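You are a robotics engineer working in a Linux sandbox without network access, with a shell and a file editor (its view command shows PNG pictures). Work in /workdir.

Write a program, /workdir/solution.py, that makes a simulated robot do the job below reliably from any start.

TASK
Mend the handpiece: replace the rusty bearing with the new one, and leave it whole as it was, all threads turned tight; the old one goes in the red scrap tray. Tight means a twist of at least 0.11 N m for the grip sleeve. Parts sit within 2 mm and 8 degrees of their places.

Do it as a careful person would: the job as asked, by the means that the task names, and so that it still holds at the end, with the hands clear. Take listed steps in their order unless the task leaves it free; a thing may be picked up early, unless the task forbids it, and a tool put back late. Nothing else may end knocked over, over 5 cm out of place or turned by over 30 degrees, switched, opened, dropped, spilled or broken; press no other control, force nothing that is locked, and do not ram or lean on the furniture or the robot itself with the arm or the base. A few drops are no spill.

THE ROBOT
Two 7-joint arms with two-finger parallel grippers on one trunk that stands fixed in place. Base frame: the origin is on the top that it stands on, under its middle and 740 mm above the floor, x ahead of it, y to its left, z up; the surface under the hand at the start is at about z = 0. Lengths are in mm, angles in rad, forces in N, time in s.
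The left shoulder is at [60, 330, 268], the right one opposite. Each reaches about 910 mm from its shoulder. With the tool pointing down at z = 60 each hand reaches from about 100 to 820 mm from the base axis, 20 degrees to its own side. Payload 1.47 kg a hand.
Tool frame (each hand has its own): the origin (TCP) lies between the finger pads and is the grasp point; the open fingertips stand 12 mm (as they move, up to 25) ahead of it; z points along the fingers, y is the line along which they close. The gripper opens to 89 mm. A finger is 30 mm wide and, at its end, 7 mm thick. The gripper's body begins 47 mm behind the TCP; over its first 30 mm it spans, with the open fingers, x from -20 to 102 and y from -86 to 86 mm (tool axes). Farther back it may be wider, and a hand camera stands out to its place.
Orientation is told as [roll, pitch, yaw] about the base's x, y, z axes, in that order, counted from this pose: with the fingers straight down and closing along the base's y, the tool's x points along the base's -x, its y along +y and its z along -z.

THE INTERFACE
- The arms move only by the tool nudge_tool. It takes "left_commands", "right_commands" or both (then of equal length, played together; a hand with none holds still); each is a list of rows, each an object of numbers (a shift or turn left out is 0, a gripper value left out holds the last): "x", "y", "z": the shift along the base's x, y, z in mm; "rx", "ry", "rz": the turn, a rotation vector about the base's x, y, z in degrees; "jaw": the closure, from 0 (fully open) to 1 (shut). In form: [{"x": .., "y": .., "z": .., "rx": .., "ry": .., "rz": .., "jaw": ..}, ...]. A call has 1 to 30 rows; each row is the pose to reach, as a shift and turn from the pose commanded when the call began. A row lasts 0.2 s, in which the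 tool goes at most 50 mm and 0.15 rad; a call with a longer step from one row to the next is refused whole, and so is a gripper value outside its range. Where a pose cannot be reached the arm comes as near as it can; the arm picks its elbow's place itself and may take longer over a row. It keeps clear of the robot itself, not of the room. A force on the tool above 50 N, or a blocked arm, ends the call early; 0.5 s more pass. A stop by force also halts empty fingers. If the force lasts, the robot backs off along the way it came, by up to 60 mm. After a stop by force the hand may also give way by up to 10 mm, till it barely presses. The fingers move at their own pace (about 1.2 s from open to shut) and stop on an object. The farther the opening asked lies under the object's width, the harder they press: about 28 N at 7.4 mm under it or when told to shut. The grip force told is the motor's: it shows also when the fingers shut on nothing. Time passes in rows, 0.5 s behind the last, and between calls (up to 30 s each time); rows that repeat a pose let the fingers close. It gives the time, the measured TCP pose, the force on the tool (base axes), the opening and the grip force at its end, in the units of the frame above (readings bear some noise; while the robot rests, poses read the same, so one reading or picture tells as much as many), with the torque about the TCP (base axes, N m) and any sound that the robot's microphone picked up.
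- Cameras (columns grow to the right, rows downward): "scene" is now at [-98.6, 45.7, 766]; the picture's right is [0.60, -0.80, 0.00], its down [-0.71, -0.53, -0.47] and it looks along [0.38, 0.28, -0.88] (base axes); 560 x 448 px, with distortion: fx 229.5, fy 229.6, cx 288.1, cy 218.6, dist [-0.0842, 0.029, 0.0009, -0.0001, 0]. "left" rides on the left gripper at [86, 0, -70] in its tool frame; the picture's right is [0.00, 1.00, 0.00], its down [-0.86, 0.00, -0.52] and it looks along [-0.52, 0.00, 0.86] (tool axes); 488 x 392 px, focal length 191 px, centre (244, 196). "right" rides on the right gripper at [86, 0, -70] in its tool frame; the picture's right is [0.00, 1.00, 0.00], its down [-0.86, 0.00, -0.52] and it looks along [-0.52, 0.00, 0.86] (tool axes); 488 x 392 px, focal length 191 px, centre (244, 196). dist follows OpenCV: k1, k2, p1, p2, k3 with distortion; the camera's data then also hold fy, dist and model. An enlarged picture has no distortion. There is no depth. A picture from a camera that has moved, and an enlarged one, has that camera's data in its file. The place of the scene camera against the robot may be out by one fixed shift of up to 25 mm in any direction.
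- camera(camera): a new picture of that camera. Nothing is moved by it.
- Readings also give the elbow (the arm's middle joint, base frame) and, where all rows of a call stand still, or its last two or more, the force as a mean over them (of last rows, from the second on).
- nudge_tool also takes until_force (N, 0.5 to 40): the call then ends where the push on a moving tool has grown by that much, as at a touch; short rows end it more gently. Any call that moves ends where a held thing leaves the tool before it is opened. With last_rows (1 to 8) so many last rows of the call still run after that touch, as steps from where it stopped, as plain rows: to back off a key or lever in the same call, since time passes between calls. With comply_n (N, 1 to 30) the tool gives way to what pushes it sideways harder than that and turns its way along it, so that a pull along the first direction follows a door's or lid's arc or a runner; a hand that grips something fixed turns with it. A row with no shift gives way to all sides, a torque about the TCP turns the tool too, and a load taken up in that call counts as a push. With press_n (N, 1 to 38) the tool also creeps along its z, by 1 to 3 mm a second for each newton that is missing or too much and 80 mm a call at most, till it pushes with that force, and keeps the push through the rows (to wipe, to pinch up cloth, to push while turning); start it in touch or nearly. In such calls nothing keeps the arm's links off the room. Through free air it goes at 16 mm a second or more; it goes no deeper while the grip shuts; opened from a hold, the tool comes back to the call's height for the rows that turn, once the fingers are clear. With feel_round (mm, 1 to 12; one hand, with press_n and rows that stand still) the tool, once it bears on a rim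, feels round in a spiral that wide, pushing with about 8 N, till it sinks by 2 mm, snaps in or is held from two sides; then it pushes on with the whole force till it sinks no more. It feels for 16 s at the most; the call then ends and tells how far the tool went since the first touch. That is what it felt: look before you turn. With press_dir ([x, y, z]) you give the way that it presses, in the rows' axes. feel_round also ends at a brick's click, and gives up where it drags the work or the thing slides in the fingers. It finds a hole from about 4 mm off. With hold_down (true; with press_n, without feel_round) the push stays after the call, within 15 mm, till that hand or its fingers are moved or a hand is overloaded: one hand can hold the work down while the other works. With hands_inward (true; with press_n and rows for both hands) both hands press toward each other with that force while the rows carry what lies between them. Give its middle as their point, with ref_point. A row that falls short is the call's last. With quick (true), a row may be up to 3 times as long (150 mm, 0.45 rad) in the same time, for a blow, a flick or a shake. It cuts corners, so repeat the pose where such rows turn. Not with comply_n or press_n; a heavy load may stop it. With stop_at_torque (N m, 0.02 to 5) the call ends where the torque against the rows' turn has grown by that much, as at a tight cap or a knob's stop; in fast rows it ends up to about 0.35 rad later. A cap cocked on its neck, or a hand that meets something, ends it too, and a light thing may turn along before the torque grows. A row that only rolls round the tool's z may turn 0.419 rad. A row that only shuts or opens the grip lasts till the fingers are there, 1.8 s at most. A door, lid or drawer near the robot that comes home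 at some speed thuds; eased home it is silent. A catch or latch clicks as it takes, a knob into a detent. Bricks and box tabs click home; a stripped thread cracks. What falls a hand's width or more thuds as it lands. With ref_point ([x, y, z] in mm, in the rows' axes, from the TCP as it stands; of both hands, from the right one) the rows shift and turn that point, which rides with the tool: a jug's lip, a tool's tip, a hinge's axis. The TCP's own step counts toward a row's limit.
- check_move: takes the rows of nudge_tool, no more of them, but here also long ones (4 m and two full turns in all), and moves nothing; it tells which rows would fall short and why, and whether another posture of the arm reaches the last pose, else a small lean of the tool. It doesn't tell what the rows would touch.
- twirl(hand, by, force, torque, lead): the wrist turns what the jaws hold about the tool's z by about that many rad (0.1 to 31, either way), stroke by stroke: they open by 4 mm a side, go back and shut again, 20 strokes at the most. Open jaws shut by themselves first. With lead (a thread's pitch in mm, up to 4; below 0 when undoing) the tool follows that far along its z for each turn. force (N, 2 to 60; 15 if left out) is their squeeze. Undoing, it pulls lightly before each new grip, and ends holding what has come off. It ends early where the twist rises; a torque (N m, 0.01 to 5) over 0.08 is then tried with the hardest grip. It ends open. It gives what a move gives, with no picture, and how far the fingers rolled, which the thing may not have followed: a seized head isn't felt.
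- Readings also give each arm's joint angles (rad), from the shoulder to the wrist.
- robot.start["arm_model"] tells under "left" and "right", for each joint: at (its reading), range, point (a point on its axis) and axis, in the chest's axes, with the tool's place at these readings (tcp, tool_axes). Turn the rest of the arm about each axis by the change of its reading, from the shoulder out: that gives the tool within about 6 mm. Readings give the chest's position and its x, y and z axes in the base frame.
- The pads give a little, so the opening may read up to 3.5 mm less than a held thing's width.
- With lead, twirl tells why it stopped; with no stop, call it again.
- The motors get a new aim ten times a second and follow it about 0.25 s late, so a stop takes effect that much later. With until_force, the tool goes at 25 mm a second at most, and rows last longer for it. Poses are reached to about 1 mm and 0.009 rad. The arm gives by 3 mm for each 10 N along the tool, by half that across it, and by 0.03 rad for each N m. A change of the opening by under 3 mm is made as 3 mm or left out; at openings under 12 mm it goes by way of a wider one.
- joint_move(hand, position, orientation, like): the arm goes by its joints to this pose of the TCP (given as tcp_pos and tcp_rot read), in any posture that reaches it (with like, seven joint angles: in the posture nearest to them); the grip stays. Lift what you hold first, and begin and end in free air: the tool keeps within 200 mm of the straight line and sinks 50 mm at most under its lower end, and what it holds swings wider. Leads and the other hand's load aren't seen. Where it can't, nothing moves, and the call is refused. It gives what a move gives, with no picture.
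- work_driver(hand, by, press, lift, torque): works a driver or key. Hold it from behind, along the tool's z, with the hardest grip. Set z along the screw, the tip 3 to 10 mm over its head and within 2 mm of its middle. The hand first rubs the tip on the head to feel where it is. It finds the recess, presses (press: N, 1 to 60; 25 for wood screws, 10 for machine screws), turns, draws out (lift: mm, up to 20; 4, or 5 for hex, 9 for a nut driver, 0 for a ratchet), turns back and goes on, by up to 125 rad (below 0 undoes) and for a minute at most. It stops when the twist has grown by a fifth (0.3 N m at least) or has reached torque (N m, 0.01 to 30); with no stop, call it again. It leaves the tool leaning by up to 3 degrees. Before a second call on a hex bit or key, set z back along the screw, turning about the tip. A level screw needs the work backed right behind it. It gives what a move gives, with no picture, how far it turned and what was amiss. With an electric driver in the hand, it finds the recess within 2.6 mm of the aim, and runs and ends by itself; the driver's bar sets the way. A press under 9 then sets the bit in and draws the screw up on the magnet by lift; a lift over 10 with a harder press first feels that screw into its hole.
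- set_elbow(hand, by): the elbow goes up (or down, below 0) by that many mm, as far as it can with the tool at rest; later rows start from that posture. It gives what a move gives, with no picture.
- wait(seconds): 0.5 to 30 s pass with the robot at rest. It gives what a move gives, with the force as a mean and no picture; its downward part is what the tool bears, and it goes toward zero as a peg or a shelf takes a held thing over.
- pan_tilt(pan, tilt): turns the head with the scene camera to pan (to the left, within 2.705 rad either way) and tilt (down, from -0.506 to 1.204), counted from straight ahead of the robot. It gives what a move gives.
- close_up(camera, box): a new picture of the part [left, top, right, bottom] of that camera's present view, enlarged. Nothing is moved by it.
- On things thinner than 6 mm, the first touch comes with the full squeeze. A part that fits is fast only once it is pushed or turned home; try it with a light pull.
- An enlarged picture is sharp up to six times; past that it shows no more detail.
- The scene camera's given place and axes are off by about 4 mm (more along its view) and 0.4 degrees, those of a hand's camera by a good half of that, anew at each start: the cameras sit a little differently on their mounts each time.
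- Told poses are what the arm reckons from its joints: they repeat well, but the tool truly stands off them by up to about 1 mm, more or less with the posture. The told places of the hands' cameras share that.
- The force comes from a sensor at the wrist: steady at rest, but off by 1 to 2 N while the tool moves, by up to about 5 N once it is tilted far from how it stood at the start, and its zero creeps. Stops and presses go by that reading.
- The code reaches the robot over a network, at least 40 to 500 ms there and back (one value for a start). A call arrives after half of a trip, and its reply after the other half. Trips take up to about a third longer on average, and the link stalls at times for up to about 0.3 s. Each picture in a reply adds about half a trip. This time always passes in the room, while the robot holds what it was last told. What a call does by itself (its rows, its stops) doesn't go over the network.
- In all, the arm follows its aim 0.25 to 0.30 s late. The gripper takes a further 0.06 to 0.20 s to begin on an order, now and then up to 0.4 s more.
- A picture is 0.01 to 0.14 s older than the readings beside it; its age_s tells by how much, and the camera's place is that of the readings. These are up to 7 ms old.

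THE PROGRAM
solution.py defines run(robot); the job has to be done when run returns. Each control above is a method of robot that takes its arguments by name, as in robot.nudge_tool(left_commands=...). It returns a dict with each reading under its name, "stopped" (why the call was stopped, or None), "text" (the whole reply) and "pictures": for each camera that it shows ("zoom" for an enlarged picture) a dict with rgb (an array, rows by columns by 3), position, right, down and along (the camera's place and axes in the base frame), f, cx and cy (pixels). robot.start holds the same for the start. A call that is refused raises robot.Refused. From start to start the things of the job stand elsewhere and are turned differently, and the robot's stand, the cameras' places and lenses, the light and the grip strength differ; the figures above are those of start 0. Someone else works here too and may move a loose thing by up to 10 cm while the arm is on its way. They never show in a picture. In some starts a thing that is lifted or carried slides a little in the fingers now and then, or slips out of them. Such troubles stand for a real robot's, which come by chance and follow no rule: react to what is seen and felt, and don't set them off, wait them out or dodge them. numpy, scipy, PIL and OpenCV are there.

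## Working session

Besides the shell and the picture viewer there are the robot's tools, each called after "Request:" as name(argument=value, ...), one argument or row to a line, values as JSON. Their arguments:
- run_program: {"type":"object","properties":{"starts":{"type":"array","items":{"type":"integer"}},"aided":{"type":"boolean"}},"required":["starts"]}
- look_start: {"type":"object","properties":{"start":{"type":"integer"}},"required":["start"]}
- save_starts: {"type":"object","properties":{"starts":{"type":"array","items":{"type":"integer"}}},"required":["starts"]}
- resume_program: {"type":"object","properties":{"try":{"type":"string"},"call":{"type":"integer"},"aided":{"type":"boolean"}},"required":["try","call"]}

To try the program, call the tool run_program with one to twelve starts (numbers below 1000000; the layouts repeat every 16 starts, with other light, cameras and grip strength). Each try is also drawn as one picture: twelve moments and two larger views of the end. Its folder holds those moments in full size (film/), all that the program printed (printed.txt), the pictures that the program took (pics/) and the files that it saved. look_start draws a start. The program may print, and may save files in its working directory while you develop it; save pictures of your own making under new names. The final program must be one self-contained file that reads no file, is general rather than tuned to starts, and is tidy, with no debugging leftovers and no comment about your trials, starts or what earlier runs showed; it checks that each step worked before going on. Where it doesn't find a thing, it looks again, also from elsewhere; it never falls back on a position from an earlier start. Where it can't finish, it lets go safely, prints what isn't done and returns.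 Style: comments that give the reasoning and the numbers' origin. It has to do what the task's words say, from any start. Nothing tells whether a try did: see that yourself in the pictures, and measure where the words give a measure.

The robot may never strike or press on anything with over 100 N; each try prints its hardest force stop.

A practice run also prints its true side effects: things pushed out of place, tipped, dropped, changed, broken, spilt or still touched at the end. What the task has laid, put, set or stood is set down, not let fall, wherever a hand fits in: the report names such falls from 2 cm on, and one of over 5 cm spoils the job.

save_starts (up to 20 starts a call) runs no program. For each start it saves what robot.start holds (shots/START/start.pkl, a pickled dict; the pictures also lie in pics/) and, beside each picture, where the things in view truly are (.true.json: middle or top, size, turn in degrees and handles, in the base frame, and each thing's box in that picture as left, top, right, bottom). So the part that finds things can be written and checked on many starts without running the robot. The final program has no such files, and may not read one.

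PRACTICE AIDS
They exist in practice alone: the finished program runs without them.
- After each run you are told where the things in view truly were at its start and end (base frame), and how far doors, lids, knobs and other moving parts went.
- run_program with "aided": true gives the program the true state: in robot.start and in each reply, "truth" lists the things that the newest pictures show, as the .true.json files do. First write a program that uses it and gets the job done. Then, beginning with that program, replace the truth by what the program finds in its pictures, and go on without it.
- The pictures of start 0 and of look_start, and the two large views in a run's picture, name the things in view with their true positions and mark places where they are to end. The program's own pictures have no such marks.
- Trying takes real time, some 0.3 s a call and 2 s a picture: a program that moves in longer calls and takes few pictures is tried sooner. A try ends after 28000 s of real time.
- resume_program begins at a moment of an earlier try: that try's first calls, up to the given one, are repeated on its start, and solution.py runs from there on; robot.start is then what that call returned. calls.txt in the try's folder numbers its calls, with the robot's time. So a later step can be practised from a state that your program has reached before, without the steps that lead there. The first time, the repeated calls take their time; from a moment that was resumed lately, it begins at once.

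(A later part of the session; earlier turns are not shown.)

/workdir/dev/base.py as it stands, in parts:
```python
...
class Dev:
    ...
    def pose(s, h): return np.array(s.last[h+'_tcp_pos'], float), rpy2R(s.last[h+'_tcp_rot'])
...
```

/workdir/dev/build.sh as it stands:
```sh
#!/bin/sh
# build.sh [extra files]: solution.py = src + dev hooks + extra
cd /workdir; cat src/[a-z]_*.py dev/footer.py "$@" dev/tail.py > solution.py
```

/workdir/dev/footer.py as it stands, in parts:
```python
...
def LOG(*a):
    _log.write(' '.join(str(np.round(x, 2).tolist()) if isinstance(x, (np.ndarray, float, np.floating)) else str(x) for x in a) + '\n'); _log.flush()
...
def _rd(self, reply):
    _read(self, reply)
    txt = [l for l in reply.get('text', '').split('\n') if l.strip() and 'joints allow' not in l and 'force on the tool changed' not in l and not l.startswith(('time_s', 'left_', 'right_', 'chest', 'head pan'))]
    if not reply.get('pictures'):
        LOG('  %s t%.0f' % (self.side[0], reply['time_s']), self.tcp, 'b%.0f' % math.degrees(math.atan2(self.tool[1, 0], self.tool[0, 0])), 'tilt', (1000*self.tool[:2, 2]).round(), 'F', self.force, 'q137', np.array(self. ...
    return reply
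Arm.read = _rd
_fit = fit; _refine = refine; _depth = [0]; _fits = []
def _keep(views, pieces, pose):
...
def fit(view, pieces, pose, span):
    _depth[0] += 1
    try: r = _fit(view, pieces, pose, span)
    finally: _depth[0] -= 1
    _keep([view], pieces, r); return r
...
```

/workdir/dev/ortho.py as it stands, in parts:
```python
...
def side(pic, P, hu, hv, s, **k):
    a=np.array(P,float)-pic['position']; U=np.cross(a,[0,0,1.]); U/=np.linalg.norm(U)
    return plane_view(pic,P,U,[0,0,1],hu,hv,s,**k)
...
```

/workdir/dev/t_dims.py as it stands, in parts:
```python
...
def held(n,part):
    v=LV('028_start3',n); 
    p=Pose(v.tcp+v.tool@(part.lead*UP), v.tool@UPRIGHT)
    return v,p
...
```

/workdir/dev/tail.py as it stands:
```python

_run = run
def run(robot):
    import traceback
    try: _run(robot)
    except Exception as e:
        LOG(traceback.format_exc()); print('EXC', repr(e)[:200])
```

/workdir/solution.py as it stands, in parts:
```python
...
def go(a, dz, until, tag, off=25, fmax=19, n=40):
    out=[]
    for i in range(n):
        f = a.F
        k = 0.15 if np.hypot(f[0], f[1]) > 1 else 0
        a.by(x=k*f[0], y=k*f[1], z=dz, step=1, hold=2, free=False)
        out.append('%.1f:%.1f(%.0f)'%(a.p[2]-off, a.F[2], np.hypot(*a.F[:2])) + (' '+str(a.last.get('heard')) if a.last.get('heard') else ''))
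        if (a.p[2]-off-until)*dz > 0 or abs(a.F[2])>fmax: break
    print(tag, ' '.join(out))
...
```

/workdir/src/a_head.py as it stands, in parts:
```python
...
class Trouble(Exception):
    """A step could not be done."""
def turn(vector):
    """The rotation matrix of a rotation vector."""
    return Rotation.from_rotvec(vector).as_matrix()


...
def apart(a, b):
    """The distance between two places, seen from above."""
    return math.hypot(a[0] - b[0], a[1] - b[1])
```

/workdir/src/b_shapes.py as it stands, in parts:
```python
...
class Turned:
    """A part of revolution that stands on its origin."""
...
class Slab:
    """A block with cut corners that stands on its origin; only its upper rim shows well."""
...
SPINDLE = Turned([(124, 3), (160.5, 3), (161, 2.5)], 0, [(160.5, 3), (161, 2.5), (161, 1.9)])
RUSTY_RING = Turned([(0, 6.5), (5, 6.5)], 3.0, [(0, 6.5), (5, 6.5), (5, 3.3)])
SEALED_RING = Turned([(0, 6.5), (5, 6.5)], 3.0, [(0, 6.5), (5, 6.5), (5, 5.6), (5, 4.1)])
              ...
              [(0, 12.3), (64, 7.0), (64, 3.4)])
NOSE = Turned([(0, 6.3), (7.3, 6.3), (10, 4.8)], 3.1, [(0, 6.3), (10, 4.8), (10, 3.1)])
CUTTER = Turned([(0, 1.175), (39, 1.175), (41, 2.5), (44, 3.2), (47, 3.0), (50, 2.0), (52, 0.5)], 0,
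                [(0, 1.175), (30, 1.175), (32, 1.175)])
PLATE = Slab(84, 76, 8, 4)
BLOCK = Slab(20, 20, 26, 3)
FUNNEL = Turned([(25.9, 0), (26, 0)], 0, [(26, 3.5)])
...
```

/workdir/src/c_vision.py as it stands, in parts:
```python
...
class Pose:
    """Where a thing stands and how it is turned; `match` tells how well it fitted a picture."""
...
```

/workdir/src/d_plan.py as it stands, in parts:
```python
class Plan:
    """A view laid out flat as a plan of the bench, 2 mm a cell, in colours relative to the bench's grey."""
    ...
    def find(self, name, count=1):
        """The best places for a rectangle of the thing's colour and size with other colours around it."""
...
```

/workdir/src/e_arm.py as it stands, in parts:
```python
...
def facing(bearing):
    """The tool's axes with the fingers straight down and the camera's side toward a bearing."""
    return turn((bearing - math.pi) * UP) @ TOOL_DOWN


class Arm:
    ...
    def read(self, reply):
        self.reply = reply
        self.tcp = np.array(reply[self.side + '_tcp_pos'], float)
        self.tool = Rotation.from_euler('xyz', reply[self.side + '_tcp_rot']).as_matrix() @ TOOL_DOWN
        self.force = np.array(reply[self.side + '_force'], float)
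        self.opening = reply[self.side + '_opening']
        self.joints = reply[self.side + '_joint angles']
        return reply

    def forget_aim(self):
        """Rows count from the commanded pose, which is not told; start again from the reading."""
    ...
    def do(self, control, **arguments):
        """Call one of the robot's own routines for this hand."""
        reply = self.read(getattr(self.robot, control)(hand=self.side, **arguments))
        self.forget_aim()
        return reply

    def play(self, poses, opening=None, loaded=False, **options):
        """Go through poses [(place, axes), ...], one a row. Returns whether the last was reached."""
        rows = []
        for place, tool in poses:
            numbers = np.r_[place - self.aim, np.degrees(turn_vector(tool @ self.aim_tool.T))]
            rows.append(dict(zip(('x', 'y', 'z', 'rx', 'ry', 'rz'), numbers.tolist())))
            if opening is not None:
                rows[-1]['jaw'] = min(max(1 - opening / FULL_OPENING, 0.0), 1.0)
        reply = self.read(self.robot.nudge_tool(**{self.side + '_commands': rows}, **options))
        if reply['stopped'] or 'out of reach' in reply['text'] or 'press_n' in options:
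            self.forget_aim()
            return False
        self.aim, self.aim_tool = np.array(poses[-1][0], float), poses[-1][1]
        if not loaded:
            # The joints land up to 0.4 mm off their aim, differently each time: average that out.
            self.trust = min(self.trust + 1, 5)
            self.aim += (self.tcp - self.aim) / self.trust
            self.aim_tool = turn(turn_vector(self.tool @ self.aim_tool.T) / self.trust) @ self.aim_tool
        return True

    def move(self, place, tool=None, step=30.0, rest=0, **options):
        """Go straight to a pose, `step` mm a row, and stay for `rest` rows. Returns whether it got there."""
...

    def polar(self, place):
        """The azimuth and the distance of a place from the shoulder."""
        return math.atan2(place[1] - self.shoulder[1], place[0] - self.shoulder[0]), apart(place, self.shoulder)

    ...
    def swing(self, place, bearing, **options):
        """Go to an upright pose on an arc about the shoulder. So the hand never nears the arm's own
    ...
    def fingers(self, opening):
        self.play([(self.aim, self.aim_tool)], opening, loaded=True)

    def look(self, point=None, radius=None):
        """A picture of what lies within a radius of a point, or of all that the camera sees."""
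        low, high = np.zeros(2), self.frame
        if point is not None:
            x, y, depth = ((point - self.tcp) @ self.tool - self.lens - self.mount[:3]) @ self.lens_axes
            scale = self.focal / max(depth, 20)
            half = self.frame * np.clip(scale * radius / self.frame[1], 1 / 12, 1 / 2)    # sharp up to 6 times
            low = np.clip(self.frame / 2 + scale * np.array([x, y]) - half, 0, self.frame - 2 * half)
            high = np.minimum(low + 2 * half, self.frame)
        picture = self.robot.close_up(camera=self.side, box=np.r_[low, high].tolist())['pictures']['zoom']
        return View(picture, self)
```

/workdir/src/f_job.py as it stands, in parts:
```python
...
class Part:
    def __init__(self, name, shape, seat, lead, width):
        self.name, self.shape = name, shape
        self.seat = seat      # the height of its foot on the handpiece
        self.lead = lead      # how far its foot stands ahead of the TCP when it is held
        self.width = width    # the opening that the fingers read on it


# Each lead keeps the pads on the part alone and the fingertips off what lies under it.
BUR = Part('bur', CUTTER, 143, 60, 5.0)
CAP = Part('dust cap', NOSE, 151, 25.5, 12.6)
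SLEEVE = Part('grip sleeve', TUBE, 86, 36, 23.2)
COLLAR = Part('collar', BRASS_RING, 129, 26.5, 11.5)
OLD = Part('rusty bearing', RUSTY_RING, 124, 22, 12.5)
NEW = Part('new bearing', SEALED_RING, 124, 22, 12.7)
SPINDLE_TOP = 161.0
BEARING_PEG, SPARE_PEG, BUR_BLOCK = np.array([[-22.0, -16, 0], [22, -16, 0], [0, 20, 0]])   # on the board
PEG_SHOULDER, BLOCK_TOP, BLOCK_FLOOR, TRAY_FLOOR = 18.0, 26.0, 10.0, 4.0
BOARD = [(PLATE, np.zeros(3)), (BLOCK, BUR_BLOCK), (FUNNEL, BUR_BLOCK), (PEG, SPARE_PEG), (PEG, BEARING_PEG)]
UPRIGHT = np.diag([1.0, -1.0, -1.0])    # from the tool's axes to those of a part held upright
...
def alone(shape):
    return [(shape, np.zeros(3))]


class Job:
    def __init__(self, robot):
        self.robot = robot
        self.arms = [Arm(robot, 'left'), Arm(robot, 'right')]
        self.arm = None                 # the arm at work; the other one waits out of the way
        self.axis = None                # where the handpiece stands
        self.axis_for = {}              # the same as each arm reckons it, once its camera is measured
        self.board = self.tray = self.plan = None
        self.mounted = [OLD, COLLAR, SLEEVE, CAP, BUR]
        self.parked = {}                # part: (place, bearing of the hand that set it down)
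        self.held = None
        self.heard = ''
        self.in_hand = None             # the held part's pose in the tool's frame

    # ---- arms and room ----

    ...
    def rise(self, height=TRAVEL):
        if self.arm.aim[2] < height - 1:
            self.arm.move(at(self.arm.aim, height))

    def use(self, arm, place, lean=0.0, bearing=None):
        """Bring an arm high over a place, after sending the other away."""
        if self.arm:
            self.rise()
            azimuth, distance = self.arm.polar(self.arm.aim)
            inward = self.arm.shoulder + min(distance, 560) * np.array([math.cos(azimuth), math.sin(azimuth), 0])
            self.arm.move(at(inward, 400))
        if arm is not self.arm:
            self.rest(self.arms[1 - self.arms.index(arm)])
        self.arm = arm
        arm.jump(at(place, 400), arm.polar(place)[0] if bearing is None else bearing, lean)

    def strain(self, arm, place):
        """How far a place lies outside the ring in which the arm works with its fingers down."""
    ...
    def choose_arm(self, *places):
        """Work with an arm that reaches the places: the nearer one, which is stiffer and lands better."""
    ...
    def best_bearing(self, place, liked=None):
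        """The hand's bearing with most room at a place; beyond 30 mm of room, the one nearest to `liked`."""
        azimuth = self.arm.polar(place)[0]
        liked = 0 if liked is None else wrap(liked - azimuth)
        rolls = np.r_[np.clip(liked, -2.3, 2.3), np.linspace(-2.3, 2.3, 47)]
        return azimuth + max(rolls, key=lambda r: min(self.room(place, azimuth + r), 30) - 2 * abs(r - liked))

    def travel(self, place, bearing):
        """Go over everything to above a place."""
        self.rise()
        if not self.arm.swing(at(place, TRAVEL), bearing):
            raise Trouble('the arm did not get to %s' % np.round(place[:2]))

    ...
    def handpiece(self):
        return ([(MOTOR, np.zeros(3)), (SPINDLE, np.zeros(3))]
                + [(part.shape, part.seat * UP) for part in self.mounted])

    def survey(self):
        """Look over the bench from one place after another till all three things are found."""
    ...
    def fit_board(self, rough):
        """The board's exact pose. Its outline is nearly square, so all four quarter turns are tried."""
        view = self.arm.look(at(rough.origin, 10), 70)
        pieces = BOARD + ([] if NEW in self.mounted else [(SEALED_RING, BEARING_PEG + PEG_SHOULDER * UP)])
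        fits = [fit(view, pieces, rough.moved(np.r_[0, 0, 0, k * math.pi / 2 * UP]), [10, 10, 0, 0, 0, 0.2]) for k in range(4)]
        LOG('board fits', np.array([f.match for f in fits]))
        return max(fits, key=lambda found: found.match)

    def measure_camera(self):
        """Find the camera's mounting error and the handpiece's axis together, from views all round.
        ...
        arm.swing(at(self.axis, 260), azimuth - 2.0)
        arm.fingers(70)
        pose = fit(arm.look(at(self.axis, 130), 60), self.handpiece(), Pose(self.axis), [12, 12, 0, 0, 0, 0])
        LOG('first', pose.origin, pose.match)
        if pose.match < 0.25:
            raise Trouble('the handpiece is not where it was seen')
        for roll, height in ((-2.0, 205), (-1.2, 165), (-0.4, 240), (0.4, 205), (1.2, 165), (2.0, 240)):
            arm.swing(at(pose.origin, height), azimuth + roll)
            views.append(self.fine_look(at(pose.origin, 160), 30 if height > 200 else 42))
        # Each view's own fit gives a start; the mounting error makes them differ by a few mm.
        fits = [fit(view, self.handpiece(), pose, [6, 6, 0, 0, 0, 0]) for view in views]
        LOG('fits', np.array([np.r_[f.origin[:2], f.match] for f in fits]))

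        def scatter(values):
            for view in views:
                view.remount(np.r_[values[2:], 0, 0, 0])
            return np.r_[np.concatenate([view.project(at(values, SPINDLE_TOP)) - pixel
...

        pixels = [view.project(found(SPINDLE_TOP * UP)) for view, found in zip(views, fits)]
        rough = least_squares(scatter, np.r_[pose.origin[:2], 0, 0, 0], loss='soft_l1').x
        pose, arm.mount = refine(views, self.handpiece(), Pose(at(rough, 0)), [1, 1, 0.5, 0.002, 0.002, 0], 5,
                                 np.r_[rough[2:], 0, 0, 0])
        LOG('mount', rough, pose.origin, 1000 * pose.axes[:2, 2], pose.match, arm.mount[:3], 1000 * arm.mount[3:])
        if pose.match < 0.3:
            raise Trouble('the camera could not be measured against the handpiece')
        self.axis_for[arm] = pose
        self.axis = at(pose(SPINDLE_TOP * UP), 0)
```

```bash
cd /workdir; python3 - <<'E'
import re
p='src/b_shapes.py'; s=open(p).read()
a=s.index("RUSTY_RING = "); b=s.index("TUBE = ")
s=s[:a]+'''RUSTY_RING = Turned([(0, 6.1), (0.4, 6.5), (4.6, 6.5), (5, 6.1)], 3.0, [(0.4, 6.5), (5, 6.15), (5, 3.3)])
SEALED_RING = Turned([(0, 6.1), (0.4, 6.5), (4.6, 6.5), (5, 6.1)], 3.0,
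                     [(0.4, 6.5), (5, 6.15), (5, 5.55), (5, 4.2)])
BRASS_RING = Turned([(0, 5.6), (0.4, 6), (7.6, 6), (8, 5.6)], 3.1, [(0.4, 6), (7.6, 6), (8, 5.55), (8, 3.7)])
'''+s[b:]
s=s.replace("NOSE = Turned([(0, 6.3), (7.3, 6.3), (10, 4.8)], 3.1, [(0, 6.3), (10, 4.8), (10, 3.1)])","NOSE = Turned([(0, 6.4), (7.6, 6.4), (10, 5.0)], 3.1, [(0.2, 6.4), (10, 5.0), (10, 3.2)])")
s=s.replace("PLATE = Slab(84, 76, 8, 4)\nBLOCK = Slab(20, 20, 26, 3)","PLATE = Slab(83.4, 75.4, 8, 4)\nBLOCK = Slab(19.4, 19.4, 26, 3)")
open(p,'w').write(s)

p='src/e_arm.py'; s=open(p).read()
s=s.replace('''        self.joints = reply[self.side + '_joint angles']
        return reply''','''        self.joints = reply[self.side + '_joint angles']
        self.twist = reply[self.side + '_wrist_torque'][2]
        self.still = False
        return reply''')
s=s.replace('''        self.aim, self.aim_tool = np.array(poses[-1][0], float), poses[-1][1]
        if not loaded:
            # The joints land up to 0.4 mm off their aim, differently each time: average that out.
            self.trust = min(self.trust + 1, 5)
''','''        self.aim, self.aim_tool = np.array(poses[-1][0], float), poses[-1][1]
        self.still = len(rows) > 1 and rows[-1] == rows[-2]
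        if not loaded:
            # The joints land up to 0.4 mm off their aim, differently each time: average that out.
            # More than that in free air means that the aim was lost track of.
            self.trust = min(self.trust + 1, 5) if np.linalg.norm(self.tcp - self.aim) < 0.9 else 1
''')
s=s.replace('''    def polar(self, place):''','''    def settle(self, place, tool=None, **options):
        """Go to a pose in free air, again if need be, till the reading agrees with it."""
        for _ in range(4):
            if not self.move(place, tool, rest=1, **options):
                return False
            if np.linalg.norm(self.tcp - place) < 0.45:
                break
        return True

    def polar(self, place):''')
s=s.replace('''        self.play([(self.aim, self.aim_tool)], opening, loaded=True)
''','''        self.play([(self.aim, self.aim_tool)], opening, loaded=True)
        self.still = True
''')
s=s.replace('''        low, high = np.zeros(2), self.frame
        if point''','''        if not self.still:
            self.move(self.aim, rest=1, loaded=True)    # the arm takes a moment to come to rest
        low, high = np.zeros(2), self.frame
        if point''')
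open(p,'w').write(s)

p='src/f_job.py'; s=open(p).read()
s=s.replace("views.append(self.fine_look(","views.append(arm.look(")
s=s.replace('''        if arm is not self.arm:
            self.use(arm, self.axis)
        if arm not in self.axis_for:
            self.measure_camera()
        return arm
''','''        if arm is not self.arm or arm not in self.axis_for:
            self.use(arm, self.axis)
        if arm not in self.axis_for:
            self.measure_camera()
        self.axis = at(self.axis_for[arm](SPINDLE_TOP * UP), 0)
        self.work_bearing = self.best_bearing(at(self.axis, 120))
''')
s=s.replace('''        self.axis_for[arm] = pose
        self.axis = at(pose(SPINDLE_TOP * UP), 0)
''','''        self.axis_for[arm] = pose
''')
s=s.replace("        self.heard = ''\n","        self.heard = ''\n        self.work_bearing = 0.0         # the hand's bearing at the handpiece\n        self.unloaded = np.zeros(3)     # the force reading with nothing touched\n")
open(p,'w').write(s)
E
cat > src/g_steps.py <<'E'
    # ---- small moves ----

    def touch(self, height, step=0.8, force=3.0):
        """Go down to a TCP height. Returns the height at which something was met, or None."""
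        arm = self.arm
        arm.move(at(arm.aim, height), step=step, rest=1, until_force=force)
        return arm.tcp[2] if arm.reply['stopped'] else None

    def ease(self, shift, limit, wring=0.0):
        """Push down or pull up by `shift`, with about `limit` at most. Returns whether it got there.

        A load along the tool bends the arm sideways too, which would jam the part: so give way.
        Wringing to and fro about the part's axis turns most of the friction away from the push.
        """
        arm, way = self.arm, math.copysign(1, shift)
        goal, straight, heights, trace = arm.tcp[2] + shift, arm.aim_tool, [], []
        pivot = self.in_hand.origin if self.held else np.zeros(3)
        for stroke in range(60):
            load, to_go = arm.force - self.unloaded, way * (goal - arm.tcp[2])
            spare = limit + way * load[2]
            heights.append(way * arm.tcp[2])
            trace.append('%.1f:%.1f(%.0f)' % (arm.tcp[2], load[2], np.hypot(*load[:2])))
            if to_go < 0.3 or (stroke > 2 and spare < 3 and heights[-1] - heights[-4] < 0.5):
                break
            # The arm gives by 0.3 mm a newton along the tool and by half of that across it.
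            step = np.clip(0.3 * spare, -1, 3.0 if wring and limit > 12 else 1.2)
            aside = 0.12 * load[:2] * (np.hypot(*load[:2]) > 1)
            tool = turn(wring * (-1) ** stroke * UP) @ straight
            place = arm.aim + (arm.aim_tool - tool) @ pivot + np.r_[aside, way * step]
            arm.move(place, tool, step=1.5, rest=2, loaded=True)
            self.heard += str(arm.reply.get('heard') or '')
            self.check_hold()
        LOG('ease', wring, ' '.join(trace))
        if wring:
            load = arm.force - self.unloaded
            arm.move(arm.aim + (arm.aim_tool - straight) @ pivot + [0.12, 0.12, 0.25] * load, straight, rest=1, loaded=True)
        return to_go < 0.3

    def grip(self, part, foot):
        """Shut the fingers on a part that stands upright with its foot at a height."""
        arm = self.arm
        self.unloaded, lead = arm.force.copy(), arm.tcp[2] - foot
        arm.fingers(0)
        if abs(arm.opening - part.width) > 2:
            width = arm.opening
            arm.fingers(max(width, part.width) + 14)
            raise Trouble('the fingers closed to %.1f mm on the %s' % (width, part.name))
        self.held, self.in_hand = part, Pose(lead * UP, UPRIGHT)

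    def release(self):
        self.arm.fingers(self.held.width + 14)
        self.held = None

    def check_hold(self):
        part = self.held
        if part and abs(self.arm.opening - part.width) > 2.5:
            self.held = None
            raise Trouble('the %s is no longer in the fingers' % part.name)

    def see_held(self):
        """Measure how the held part sits in the fingers."""
        arm, part = self.arm, self.held
        self.check_hold()
        middle = self.in_hand(part.shape.height / 2 * UP)
        view = arm.look(arm.tcp + arm.tool @ middle, 0.45 * part.shape.height + 13)
        pads = min(part.lead - 15, part.shape.height / 2 + 20) * UP
        pieces = [(part.shape, -pads)]
        guess = Pose(view.tcp + view.tool @ self.in_hand(pads), view.tool @ self.in_hand.axes)
        found = fit(view, pieces, guess, [7, 1.5, 0, 0.03, 0.1, 0])
        self.in_hand = Pose((found(-pads) - view.tcp) @ view.tool, view.tool.T @ found.axes, found.match)
        LOG('held', part.name, self.in_hand.origin, 'tilt', np.degrees(self.in_hand.axes[:2, 2]), found.match)

    def carry_to(self, foot, bearing):
        """Move so that the held part stands upright with its foot at a place."""
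        lean = np.cross(self.in_hand.axes[:, 2], -UP)
        tool = facing(bearing) @ turn(lean * (np.linalg.norm(lean) > 0.07))
        self.arm.settle(foot - tool @ self.in_hand.origin, tool)
        self.check_hold()

    def foot_height(self):
        return (self.arm.tcp + self.arm.tool @ self.in_hand.origin)[2]

    def lower(self, foot_height, **options):
        """Lower the held part's foot to a height. Returns the foot's height at a touch, or None."""
        met = self.touch(self.arm.tcp[2] + foot_height - self.foot_height(), **options)
        self.check_hold()
        return None if met is None else self.foot_height()

    # ---- at the handpiece ----

    def see_axis(self):
        """Look where the spindle's top is; the arm's own error changes a little with its posture."""
        known = self.axis_for[self.arm]
        view = self.arm.look(known((SPINDLE_TOP - 6) * UP), 20)
        found = fit(view, self.handpiece(), known, [2, 2, 0, 0, 0, 0])
        LOG('axis', found(SPINDLE_TOP * UP) - known(SPINDLE_TOP * UP), found.match)
        self.axis = at((found if found.match > 0.4 else known)(SPINDLE_TOP * UP), 0)

    def see_height(self, part, low, high):
        """The height of a part's foot on the spindle, looked for between two heights; None if not seen."""
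        middle, half = (low + high) / 2, (high - low) / 2
        view = self.arm.look(at(self.axis, middle + part.shape.height / 2), 0.45 * part.shape.height + 0.7 * half + 12)
        found = fit(view, alone(part.shape), Pose(at(self.axis, middle)), [0.2, 0.2, half, 0, 0, 0])
        LOG('height', part.name, found.origin - self.axis, found.match)
        return found.origin[2] if found.match > 0.3 else None

    def grip_on_spindle(self, part, foot, lead):
        arm = self.arm
        arm.settle(at(self.axis, arm.aim[2]), facing(arm.bearing()))
        if foot + lead > arm.aim[2]:
            arm.move(at(self.axis, foot + lead), rest=1)
        elif self.touch(foot + lead, step=5, force=6) is not None:
            raise Trouble('the fingers met something on the way to the %s' % part.name)
        self.grip(part, foot)

    def take_off(self, part):
        arm = self.arm
        # A twirl's strokes go half a turn from where the wrist begins, so begin a quarter turn back.
        self.travel(self.axis, arm.polar(self.axis)[0] - 1.7 if part is SLEEVE else self.work_bearing)
        arm.fingers(part.width + 14)
        arm.move(at(self.axis, 222), rest=1)
        self.see_axis()
        foot = self.see_height(part, part.seat - 2, SPINDLE_TOP if part is OLD else part.seat + 6)
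        if foot is None:
            raise Trouble('the %s is not seen on the handpiece' % part.name)
        if abs(foot - part.seat) < 1:
            foot = part.seat
        # The bearing creeps in the pads while it is wrung, so it is gripped deep and anew as it rises.
        for _ in range(6):
            if part is not OLD or foot > SPINDLE_TOP - 10:
                break
            self.grip_on_spindle(part, foot, 18)
            self.ease(min(SPINDLE_TOP - 6 - foot, 17), 17, wring=0.6)
            self.release()
            foot = self.see_height(part, foot - 1, SPINDLE_TOP) or foot
        self.grip_on_spindle(part, foot, part.lead)
        if part is SLEEVE:
            self.unscrew()
        clear = SPINDLE_TOP + 3
        while self.foot_height() < clear - 1:
            if part is OLD:
                moved = self.ease(clear - self.foot_height(), 15, wring=0.6)
            else:
                moved = self.ease(2.5, 30 if part is CAP else 12) or self.ease(2.5, 15, wring=0.4)
                if moved and abs(arm.force[2] - self.unloaded[2]) < 2.5:
                    arm.move(arm.aim + max(clear - self.foot_height(), 0) * UP, step=3, rest=1, until_force=4)
            if not moved:
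                self.release()
                raise Trouble('the %s does not come off' % part.name)
        self.mounted.remove(part)
        arm.move(arm.aim + 12 * UP)
        self.check_hold()

    def unscrew(self):
        for _ in range(4):
            if 'come off' in self.arm.do('twirl', by=-25, force=30, lead=-1)['text']:
                return
        self.held = None
        raise Trouble('the grip sleeve does not come off its thread')

    def put_on(self, part):
        """Thread the held part over the spindle's top, or the bur into it, and let it go there."""
        arm = self.arm
        bearing = arm.polar(self.axis)[0] + 1.6 if part is SLEEVE else self.work_bearing
        self.travel(self.axis, bearing)
        self.see_held()
        self.carry_to(at(self.axis, SPINDLE_TOP + 15), bearing)
        self.see_axis()
        # The chamfers catch a part that is up to 0.9 mm off; from the rim, try again a little aside.
        for radius, angle in [(0, 0)] + [(1.0, k * 1.05) for k in range(6)] + [(2.0, k * 0.63) for k in range(10)]:
            aside = radius * np.array([math.cos(bearing + angle), math.sin(bearing + angle), 0])
            self.carry_to(at(self.axis + aside, SPINDLE_TOP + 5), bearing)
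            self.unloaded = arm.force.copy()
            met = self.lower(SPINDLE_TOP - 5, step=0.6)
            LOG('entry', part.name, aside, met)
            if met is None or self.ease(-3, 15 if part is NEW else 8, wring=0.4):
                break
        else:
            raise Trouble('the %s does not go on' % part.name)
        self.push_down(part)
        self.mounted.append(part)

    def push_down(self, part):
        """Take the held part down the spindle as far as it goes by the grip alone, and let it go."""
        if part is NEW:
            self.ease(part.seat - 1 - self.foot_height(), 17, wring=0.6)
        else:
            goal = part.seat + part.rests
            while self.foot_height() > goal + 1:
                if self.foot_height() < goal + 6 or self.lower(goal + 4, step=2.5, force=4) is None:
                    self.lower(goal - 1.5, step=0.6)
                if self.foot_height() > goal + 1 and not self.ease(-min(self.foot_height() - goal, 4), 10, wring=0.3):
                    break
            if part is BUR:
                self.ease(-3, 8)
        LOG('down', part.name, self.foot_height())
        self.release()

    def seat(self, part):
        """See that a part on the spindle is down on its seat, and make it fast there."""
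        arm = self.arm
        if apart(arm.aim, self.axis) > 10 or arm.aim[2] > 230:
            self.travel(self.axis, arm.polar(self.axis)[0] + 1.6 if part is SLEEVE else self.work_bearing)
            arm.fingers(part.width + 14)
            arm.move(at(self.axis, 222), rest=1)
        for _ in range(4):
            foot = self.see_height(part, part.seat - 2, SPINDLE_TOP if part is NEW else part.seat + 16)
            if foot is None:
                raise Trouble('the %s is not seen on the handpiece' % part.name)
            if foot < part.seat + part.rests + (1.5 if part.rests else 0.7):
                break
            self.grip_on_spindle(part, foot, part.lead)
            self.push_down(part)
        else:
            raise Trouble('the %s does not go down to its seat' % part.name)
        if part is SLEEVE:
            self.screw(foot)
        if part is CAP:
            self.snap_on()

    def screw(self, foot):
        arm = self.arm
        self.grip_on_spindle(SLEEVE, foot, SLEEVE.lead)
        self.held = None
        for _ in range(4):
            if 'torque asked' in arm.do('twirl', by=25, force=20, lead=1, torque=0.17)['text']:
                break
        else:
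            raise Trouble('the grip sleeve does not get tight')
        arm.fingers(SLEEVE.width + 14)
        foot = self.see_height(SLEEVE, SLEEVE.seat - 2, SLEEVE.seat + 6)
        arm.swing(at(self.axis, arm.aim[2]), arm.polar(self.axis)[0] + 0.6)
        self.grip_on_spindle(SLEEVE, SLEEVE.seat, SLEEVE.lead)
        before, trace = arm.twist, []
        for _ in range(12):
            arm.move(arm.aim, turn(-0.012 * UP) @ arm.aim_tool, rest=2, loaded=True)
            trace.append('%.3f:%.2f' % (math.atan2(arm.tool[1, 0], arm.tool[0, 0]), arm.twist - before))
            if arm.twist - before > 0.145:
                break
        LOG('twist', ' '.join(trace))
        self.release()

    def snap_on(self):
        """Press the cap home with the shut fingertips: that takes more than the pads can hold."""
        arm = self.arm
        above = at(self.axis, SPINDLE_TOP + 8 + FINGERTIP)
        arm.move(above, facing(self.work_bearing))
        arm.fingers(0)
        arm.settle(above)
        self.unloaded, self.heard = arm.force.copy(), ''
        LOG('press from', self.touch(SPINDLE_TOP + FINGERTIP - 2, step=1.0))
        self.ease(-4, 38)
        LOG('pressed', arm.tcp[2] - SPINDLE_TOP - FINGERTIP, self.heard)
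        arm.move(above, step=3, loaded=True)
        arm.settle(above)
        arm.fingers(CAP.width + 14)
        self.see_height(CAP, CAP.seat - 2, CAP.seat + 4)

    # ---- on the bench ----

    def free_spot(self, part, plan):
        """A bare place near the handpiece with room for the hand all round."""
        places = plan.places

        def gap(other):
            return np.linalg.norm(places - other[:2], axis=-1)

        bare = cv2.distanceTransform(np.pad(plan.bare(), 1).astype(np.uint8), cv2.DIST_L2, 5)[1:-1, 1:-1] * plan.CELL
        wants = [(bare, 40), (gap(self.axis), 115), (gap(self.board.origin), 105), (gap(self.tray.origin), 95),
                 (gap(self.arm.shoulder), 215), (-gap(self.arm.shoulder), -640), (gap(np.zeros(2)), 190)]
        wants += [(gap(spot), 90 if SLEEVE in (part, other) else 55) for other, (spot, _) in self.parked.items()]
        cost = gap(self.axis) + sum(8 * np.maximum(least - value, 0) for value, least in wants) + 1000 * (bare < 22)
        LOG('spot cost', float(cost.min()), places[np.unravel_index(cost.argmin(), cost.shape)])
        return at(places[np.unravel_index(cost.argmin(), cost.shape)], 0)

    def set_down(self, foot, bearing):
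        part = self.held
        self.carry_to(foot + 30 * UP, bearing)
        self.see_held()
        self.carry_to(foot + 14 * UP, bearing)
        met = self.lower(foot[2] - 3, step=1.0)
        LOG('set down', part.name, met)
        if met is None or met > foot[2] + 10:
            raise Trouble('the %s did not meet its ground' % part.name)
        if self.in_hand.origin[2] < FINGERTIP + 0.5:
            self.arm.move(self.arm.aim + 1.0 * UP)    # it was the fingertips that touched: don't drag them
        self.release()

    def park(self):
        part, spot = self.held, self.free_spot(self.held, self.plan)
        self.travel(spot, self.best_bearing(at(spot, part.lead), self.arm.bearing()))
        spot = self.free_spot(part, Plan(self.arm.look(spot, 170), spot, 120, 0))
        bearing = self.best_bearing(at(spot, part.lead), self.arm.bearing())
        self.travel(spot, bearing)
        self.set_down(spot, bearing)
        self.parked[part] = (spot, bearing)

    def pick(self, part, place, bearing):
        arm = self.arm
        self.travel(place, bearing)
        arm.fingers(part.width + 14)
        above = place[2] + part.shape.height + FINGERTIP + 16
        arm.move(at(place, above), rest=1)
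        view = arm.look(place + part.shape.height / 2 * UP, 0.4 * part.shape.height + 16)
        found = fit(view, alone(part.shape), Pose(place), [7, 7, 0, 0, 0, 0])
        LOG('pick', part.name, found.origin - place, found.match)
        if found.match < 0.3:
            raise Trouble('the %s is not where it was' % part.name)
        arm.settle(at(found.origin, above))
        if self.touch(place[2] + max(part.lead, FINGERTIP + 1 - place[2]), step=3, force=5) is not None:
            raise Trouble('the fingers met something on the way to the %s' % part.name)
        self.grip(part, place[2])
        self.parked.pop(part, None)
        arm.move(arm.aim + 22 * UP, step=3, until_force=8)
        self.check_hold()

    def over_board(self, offset, height):
        for _ in range(3):
            place = self.board(offset)
            bearing = self.best_bearing(at(place, height), self.work_bearing)
            self.travel(place, bearing)
            found = Plan(self.arm.look(at(place, 8), 170), place, 160).find('board')[0]
            LOG('board again', found.origin, found.match)
            if found.match > 0.4:
                self.board = self.fit_board(found)
                if apart(self.board(offset), place) < 6:
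                    return self.board(offset), bearing
        raise Trouble('the parts board was not found')

    def park_bur(self):
        place, bearing = self.over_board(BUR_BLOCK, 70)
        self.carry_to(at(place, BLOCK_TOP + 15), bearing)
        self.see_held()
        found = fit(self.arm.look(at(place, BLOCK_TOP), 28), BOARD[:4], self.board, [4, 4, 0, 0, 0, 0.04])
        LOG('block', found(BUR_BLOCK) - place, found.match)
        place = found(BUR_BLOCK)
        self.carry_to(at(place, BLOCK_TOP + 5), bearing)
        met = self.lower(BLOCK_FLOOR - 3, step=1.0)
        LOG('bur in block', met)
        if met is None or met > BLOCK_FLOOR + 8:
            raise Trouble('the bur did not go into its block')
        self.release()
        self.parked[BUR] = (at(place, BLOCK_FLOOR), bearing)

    def fetch_bur(self):
        place, bearing = self.over_board(BUR_BLOCK, 70)
        arm = self.arm
        arm.fingers(24)
        arm.settle(at(place, 110))
        arm.look(at(place, 40), 30)
        self.touch(BLOCK_FLOOR + BUR.lead, step=3, force=5)
        self.grip(BUR, BLOCK_FLOOR)
        del self.parked[BUR]
        arm.move(arm.aim + 30 * UP, step=3, until_force=8)
        self.check_hold()

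    def scrap(self):
        for _ in range(3):
            place = self.tray.origin
            bearing = self.best_bearing(at(place, 29), self.arm.bearing())
            self.travel(place, bearing)
            found = Plan(self.arm.look(at(place, 8), 170), place, 160, 12).find('tray')[0]
            LOG('tray again', found.origin, found.match)
            if found.match > 0.4:
                self.tray = found
                if apart(found.origin, place) < 8:
                    break
        self.set_down(at(place, TRAY_FLOOR + 2), bearing)
        self.arm.move(self.arm.aim + 30 * UP, rest=1)
        self.arm.look(at(place, 6), 50)

    # ---- the order of work ----

    def remove(self, part):
        goal = {BUR: [at(self.board(BUR_BLOCK), 70)], OLD: [at(self.tray.origin, 29)]}.get(part, [])
        if not self.held:
            self.choose_arm(at(self.axis, 120), *goal)
            if part not in self.mounted:
                self.find_loose(part)
            self.take_off(part)
        {BUR: self.park_bur, OLD: self.scrap}.get(part, self.park)()

    def install(self, part):
        if part not in self.mounted:
            if not self.held:
                source = {BUR: [at(self.board(BUR_BLOCK), 70)], NEW: [at(self.board(BEARING_PEG), 40)]}.get(part, [])
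                self.choose_arm(at(self.axis, 120), *source)
                if part is NEW:
                    place, bearing = self.over_board(BEARING_PEG, 40)
                    self.pick(NEW, at(place, PEG_SHOULDER), bearing)
                elif part not in self.parked:
                    self.find_loose(part)
                elif part is BUR:
                    self.fetch_bur()
                else:
                    self.pick(part, *self.parked[part])
            self.put_on(part)
        self.seat(part)

    def find_loose(self, part):
        self.rise()
        self.arm.fingers(88)
        self.arm.look()
        self.use(self.arm, self.axis, 0.35)
        self.arm.look()
        raise SystemError('lost')

    def persist(self, step, part):
        for attempt in range(3):
            LOG('==== step', step.__name__, part.name, attempt)
            try:
                return step(part)
            except Trouble as trouble:
                LOG('TROUBLE', trouble)
                last = trouble
                self.arm.look()
                self.rise()
        raise last

    def work(self):
        self.survey()
        for part in (BUR, CAP, SLEEVE, COLLAR, OLD):
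            self.persist(self.remove, part)
        for part in (NEW, COLLAR, SLEEVE, CAP, BUR):
            self.persist(self.install, part)
        self.use(self.arm, self.axis)
        self.arm.look()
        print('done')


E
python3 - <<'E'
p='/workdir/src/f_job.py'; s=open(p).read()
s=s.replace("def __init__(self, name, shape, seat, lead, width):","def __init__(self, name, shape, seat, lead, width, rests=0):")
s=s.replace("        self.width = width    # the opening that the fingers read on it\n","        self.width = width    # the opening that the fingers read on it\n        self.rests = rests    # how far above its seat it stays till it is screwed or pressed home\n")
s=s.replace("151, 25.5, 12.6)","151, 25.5, 12.6, 1)").replace("86, 36, 23.2)","86, 36, 23.2, 3)")
open(p,'w').write(s)
p='/workdir/dev/footer.py'; s=open(p).read()
s=s.replace("_fit = fit;","""_truth = {}
def _tr(reply):
    out = []
    for t in reply.get('truth') or []:
        v = (tuple(t.get('centre', t.get('top', ()))), t.get('tilt'))
        if _truth.get(t['name']) != v: out.append('%s %s tilt %s' % (t['name'], list(map(int, v[0])), v[1]))
        _truth[t['name']] = v
    if out: LOG('   TRUE', '; '.join(out))
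class _Spy:
    def __init__(s, r): s._r = r; s.n = 0; _tr(r.start)
    def __getattr__(s, k):
        f = getattr(s._r, k)
        if not callable(f) or k == 'Refused': return f
        def g(**kw):
            rep = f(**kw); s.n += 1; _calls[0] = s.n; _tr(rep); return rep
        return g
_calls = [0]
_fit = fit;""")
s=s.replace("LOG('  %s t%.0f' % (self.side[0], reply['time_s']), self.tcp,","LOG('  %s t%.0f c%d' % (self.side[0], reply['time_s'], _calls[0]), self.tcp,")
open(p,'w').write(s)
p='/workdir/dev/tail.py'; s=open(p).read()
s=s.replace("try: _run(robot)","try: _run(_Spy(robot))")
open(p,'w').write(s)
E
dev/build.sh; python3 -m py_compile solution.py; python3 -m pyflakes solution.py 2>&1 | head
```

```text
python3.13: No module named pyflakes
```

Request:
run_program(
  starts=[3,1,6,12],
  aided=true,
)

```text
start 3: the program ran to its end; ended at 867 s after 465 calls; force stops 0; side effects: none; picture: runs/031_start3/film.png
truly, at the start (base frame, mm): new bearing middle [284.0, 269.0, 21.0], turned -53.0 degrees; grip sleeve middle [265.0, 172.0, 118.0], turned -90.0 degrees; dust cap middle [265.0, 172.0, 156.0], turned -90.0 degrees; scrap top [196.0, 107.0, 4.0], turned 47.0 degrees
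truly, at the end (base frame, mm): new bearing middle [265.0, 172.0, 127.0], turned -104.0 degrees; grip sleeve middle [265.0, 172.0, 118.0], turned -95.0 degrees; dust cap middle [265.0, 172.0, 156.0], turned -88.0 degrees; scrap top [196.0, 107.0, 4.0], turned 47.0 degrees; red scrap tray middle [196.0, 107.0, 10.0], turned 47.0 degrees; parts board middle [310.0, 261.0, 13.0], turned -53.0 degrees; handpiece leaflet middle [584.0, 172.0, 133.0], turned -90.0 degrees
done

start 1: the program ran to its end; ended at 205 s after 135 calls; force stops 0; side effects: none; picture: runs/031_start1/film.png
truly, at the start (base frame, mm): trimming bur middle [265.0, 172.0, 169.0], turned -90.0 degrees; grip sleeve middle [265.0, 172.0, 118.0], turned -90.0 degrees; dust cap middle [265.0, 172.0, 156.0], turned -90.0 degrees; scrap top [187.0, 152.0, 4.0], turned -180.0 degrees; handpiece leaflet middle [586.0, 171.0, 133.0], turned -90.0 degrees; upper articulator frame middle [403.0, -100.0, 10.0], turned -90.0 degrees; yellow lower cast middle [249.0, -57.0, 17.0], turned -90.0 degrees; articulator leaflet middle [629.0, -270.0, 133.0], turned -90.0 degrees
truly, at the end (base frame, mm): new bearing middle [213.0, 293.0, 21.0], turned -110.0 degrees; trimming bur middle [239.0, 260.0, 36.0], turned 35.0 degrees; grip sleeve middle [265.0, 172.0, 118.0], turned -90.0 degrees; dust cap middle [265.0, 172.0, 156.0], turned -76.0 degrees; scrap top [187.0, 152.0, 4.0], turned -180.0 degrees; red scrap tray middle [187.0, 152.0, 10.0], turned -180.0 degrees; parts board middle [221.0, 267.0, 13.0], turned -110.0 degrees; yellow lower cast middle [249.0, -57.0, 17.0], turned -90.0 degrees; handpiece leaflet middle [586.0, 171.0, 133.0], turned -90.0 degrees; upper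 articulator frame middle [403.0, -100.0, 10.0], turned -90.0 degrees; black mounting plate middle [250.0, -152.0, 7.0], turned -90.0 degrees
EXC Trouble('the dust cap is no longer in the fingers')

start 6: the program ran to its end; ended at 141 s after 99 calls; force stops 0; side effects: hp bur is still touched; picture: runs/031_start6/film.png
truly, at the start (base frame, mm): new bearing middle [311.0, 246.0, 21.0], turned -69.0 degrees; trimming bur middle [265.0, 172.0, 169.0], turned -90.0 degrees; grip sleeve middle [265.0, 172.0, 118.0], turned -90.0 degrees; dust cap middle [265.0, 172.0, 156.0], turned -90.0 degrees; scrap top [214.0, 94.0, 4.0], turned 42.0 degrees; handpiece leaflet middle [609.0, 172.0, 133.0], turned -88.0 degrees; upper articulator frame middle [403.0, -100.0, 10.0], turned -90.0 degrees; yellow lower cast middle [249.0, -57.0, 17.0], turned -90.0 degrees; parts board middle [334.0, 232.0, 13.0], turned -69.0 degrees; articulator leaflet middle [629.0, -270.0, 133.0], turned -90.0 degrees
truly, at the end (base frame, mm): new bearing middle [311.0, 246.0, 21.0], turned -69.0 degrees; trimming bur middle [354.0, 237.0, 205.0], turned -101.0 degrees; grip sleeve middle [265.0, 172.0, 118.0], turned -90.0 degrees; dust cap middle [265.0, 172.0, 156.0], turned -90.0 degrees; scrap top [214.0, 94.0, 4.0], turned 42.0 degrees; parts board middle [334.0, 232.0, 13.0], turned -69.0 degrees; handpiece leaflet middle [609.0, 172.0, 133.0], turned -88.0 degrees; red scrap tray middle [214.0, 94.0, 10.0], turned 42.0 degrees; yellow lower cast middle [249.0, -57.0, 17.0], turned -90.0 degrees; upper articulator frame middle [403.0, -100.0, 10.0], turned -90.0 degrees
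EXC Trouble('the bur did not go into its block')

start 12: the program ran to its end; ended at 259 s after 146 calls; force stops 0; side effects: none; picture: runs/031_start12/film.png
truly, at the start (base frame, mm): grip sleeve middle [265.0, 172.0, 118.0], turned -90.0 degrees; dust cap middle [265.0, 172.0, 156.0], turned -90.0 degrees; scrap top [265.0, 59.0, 4.0], turned -90.0 degrees; red scrap tray middle [265.0, 59.0, 10.0], turned -90.0 degrees
truly, at the end (base frame, mm): new bearing middle [355.0, 242.0, 21.0], turned -85.0 degrees; trimming bur middle [393.0, 224.0, 36.0], turned -93.0 degrees; grip sleeve middle [265.0, 172.0, 118.0], turned -90.0 degrees; dust cap middle [265.0, 172.0, 156.0], turned -75.0 degrees; scrap top [265.0, 59.0, 4.0], turned -90.0 degrees; red scrap tray middle [265.0, 59.0, 10.0], turned -90.0 degrees; parts board middle [373.0, 222.0, 13.0], turned -85.0 degrees; yellow lower cast middle [249.0, -57.0, 17.0], turned -90.0 degrees; handpiece leaflet middle [584.0, 172.0, 133.0], turned -90.0 degrees; upper articulator frame middle [403.0, -100.0, 10.0], turned -90.0 degrees; black mounting plate middle [250.0, -152.0, 7.0], turned -90.0 degrees
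EXC Trouble('the dust cap is no longer in the fingers')
```

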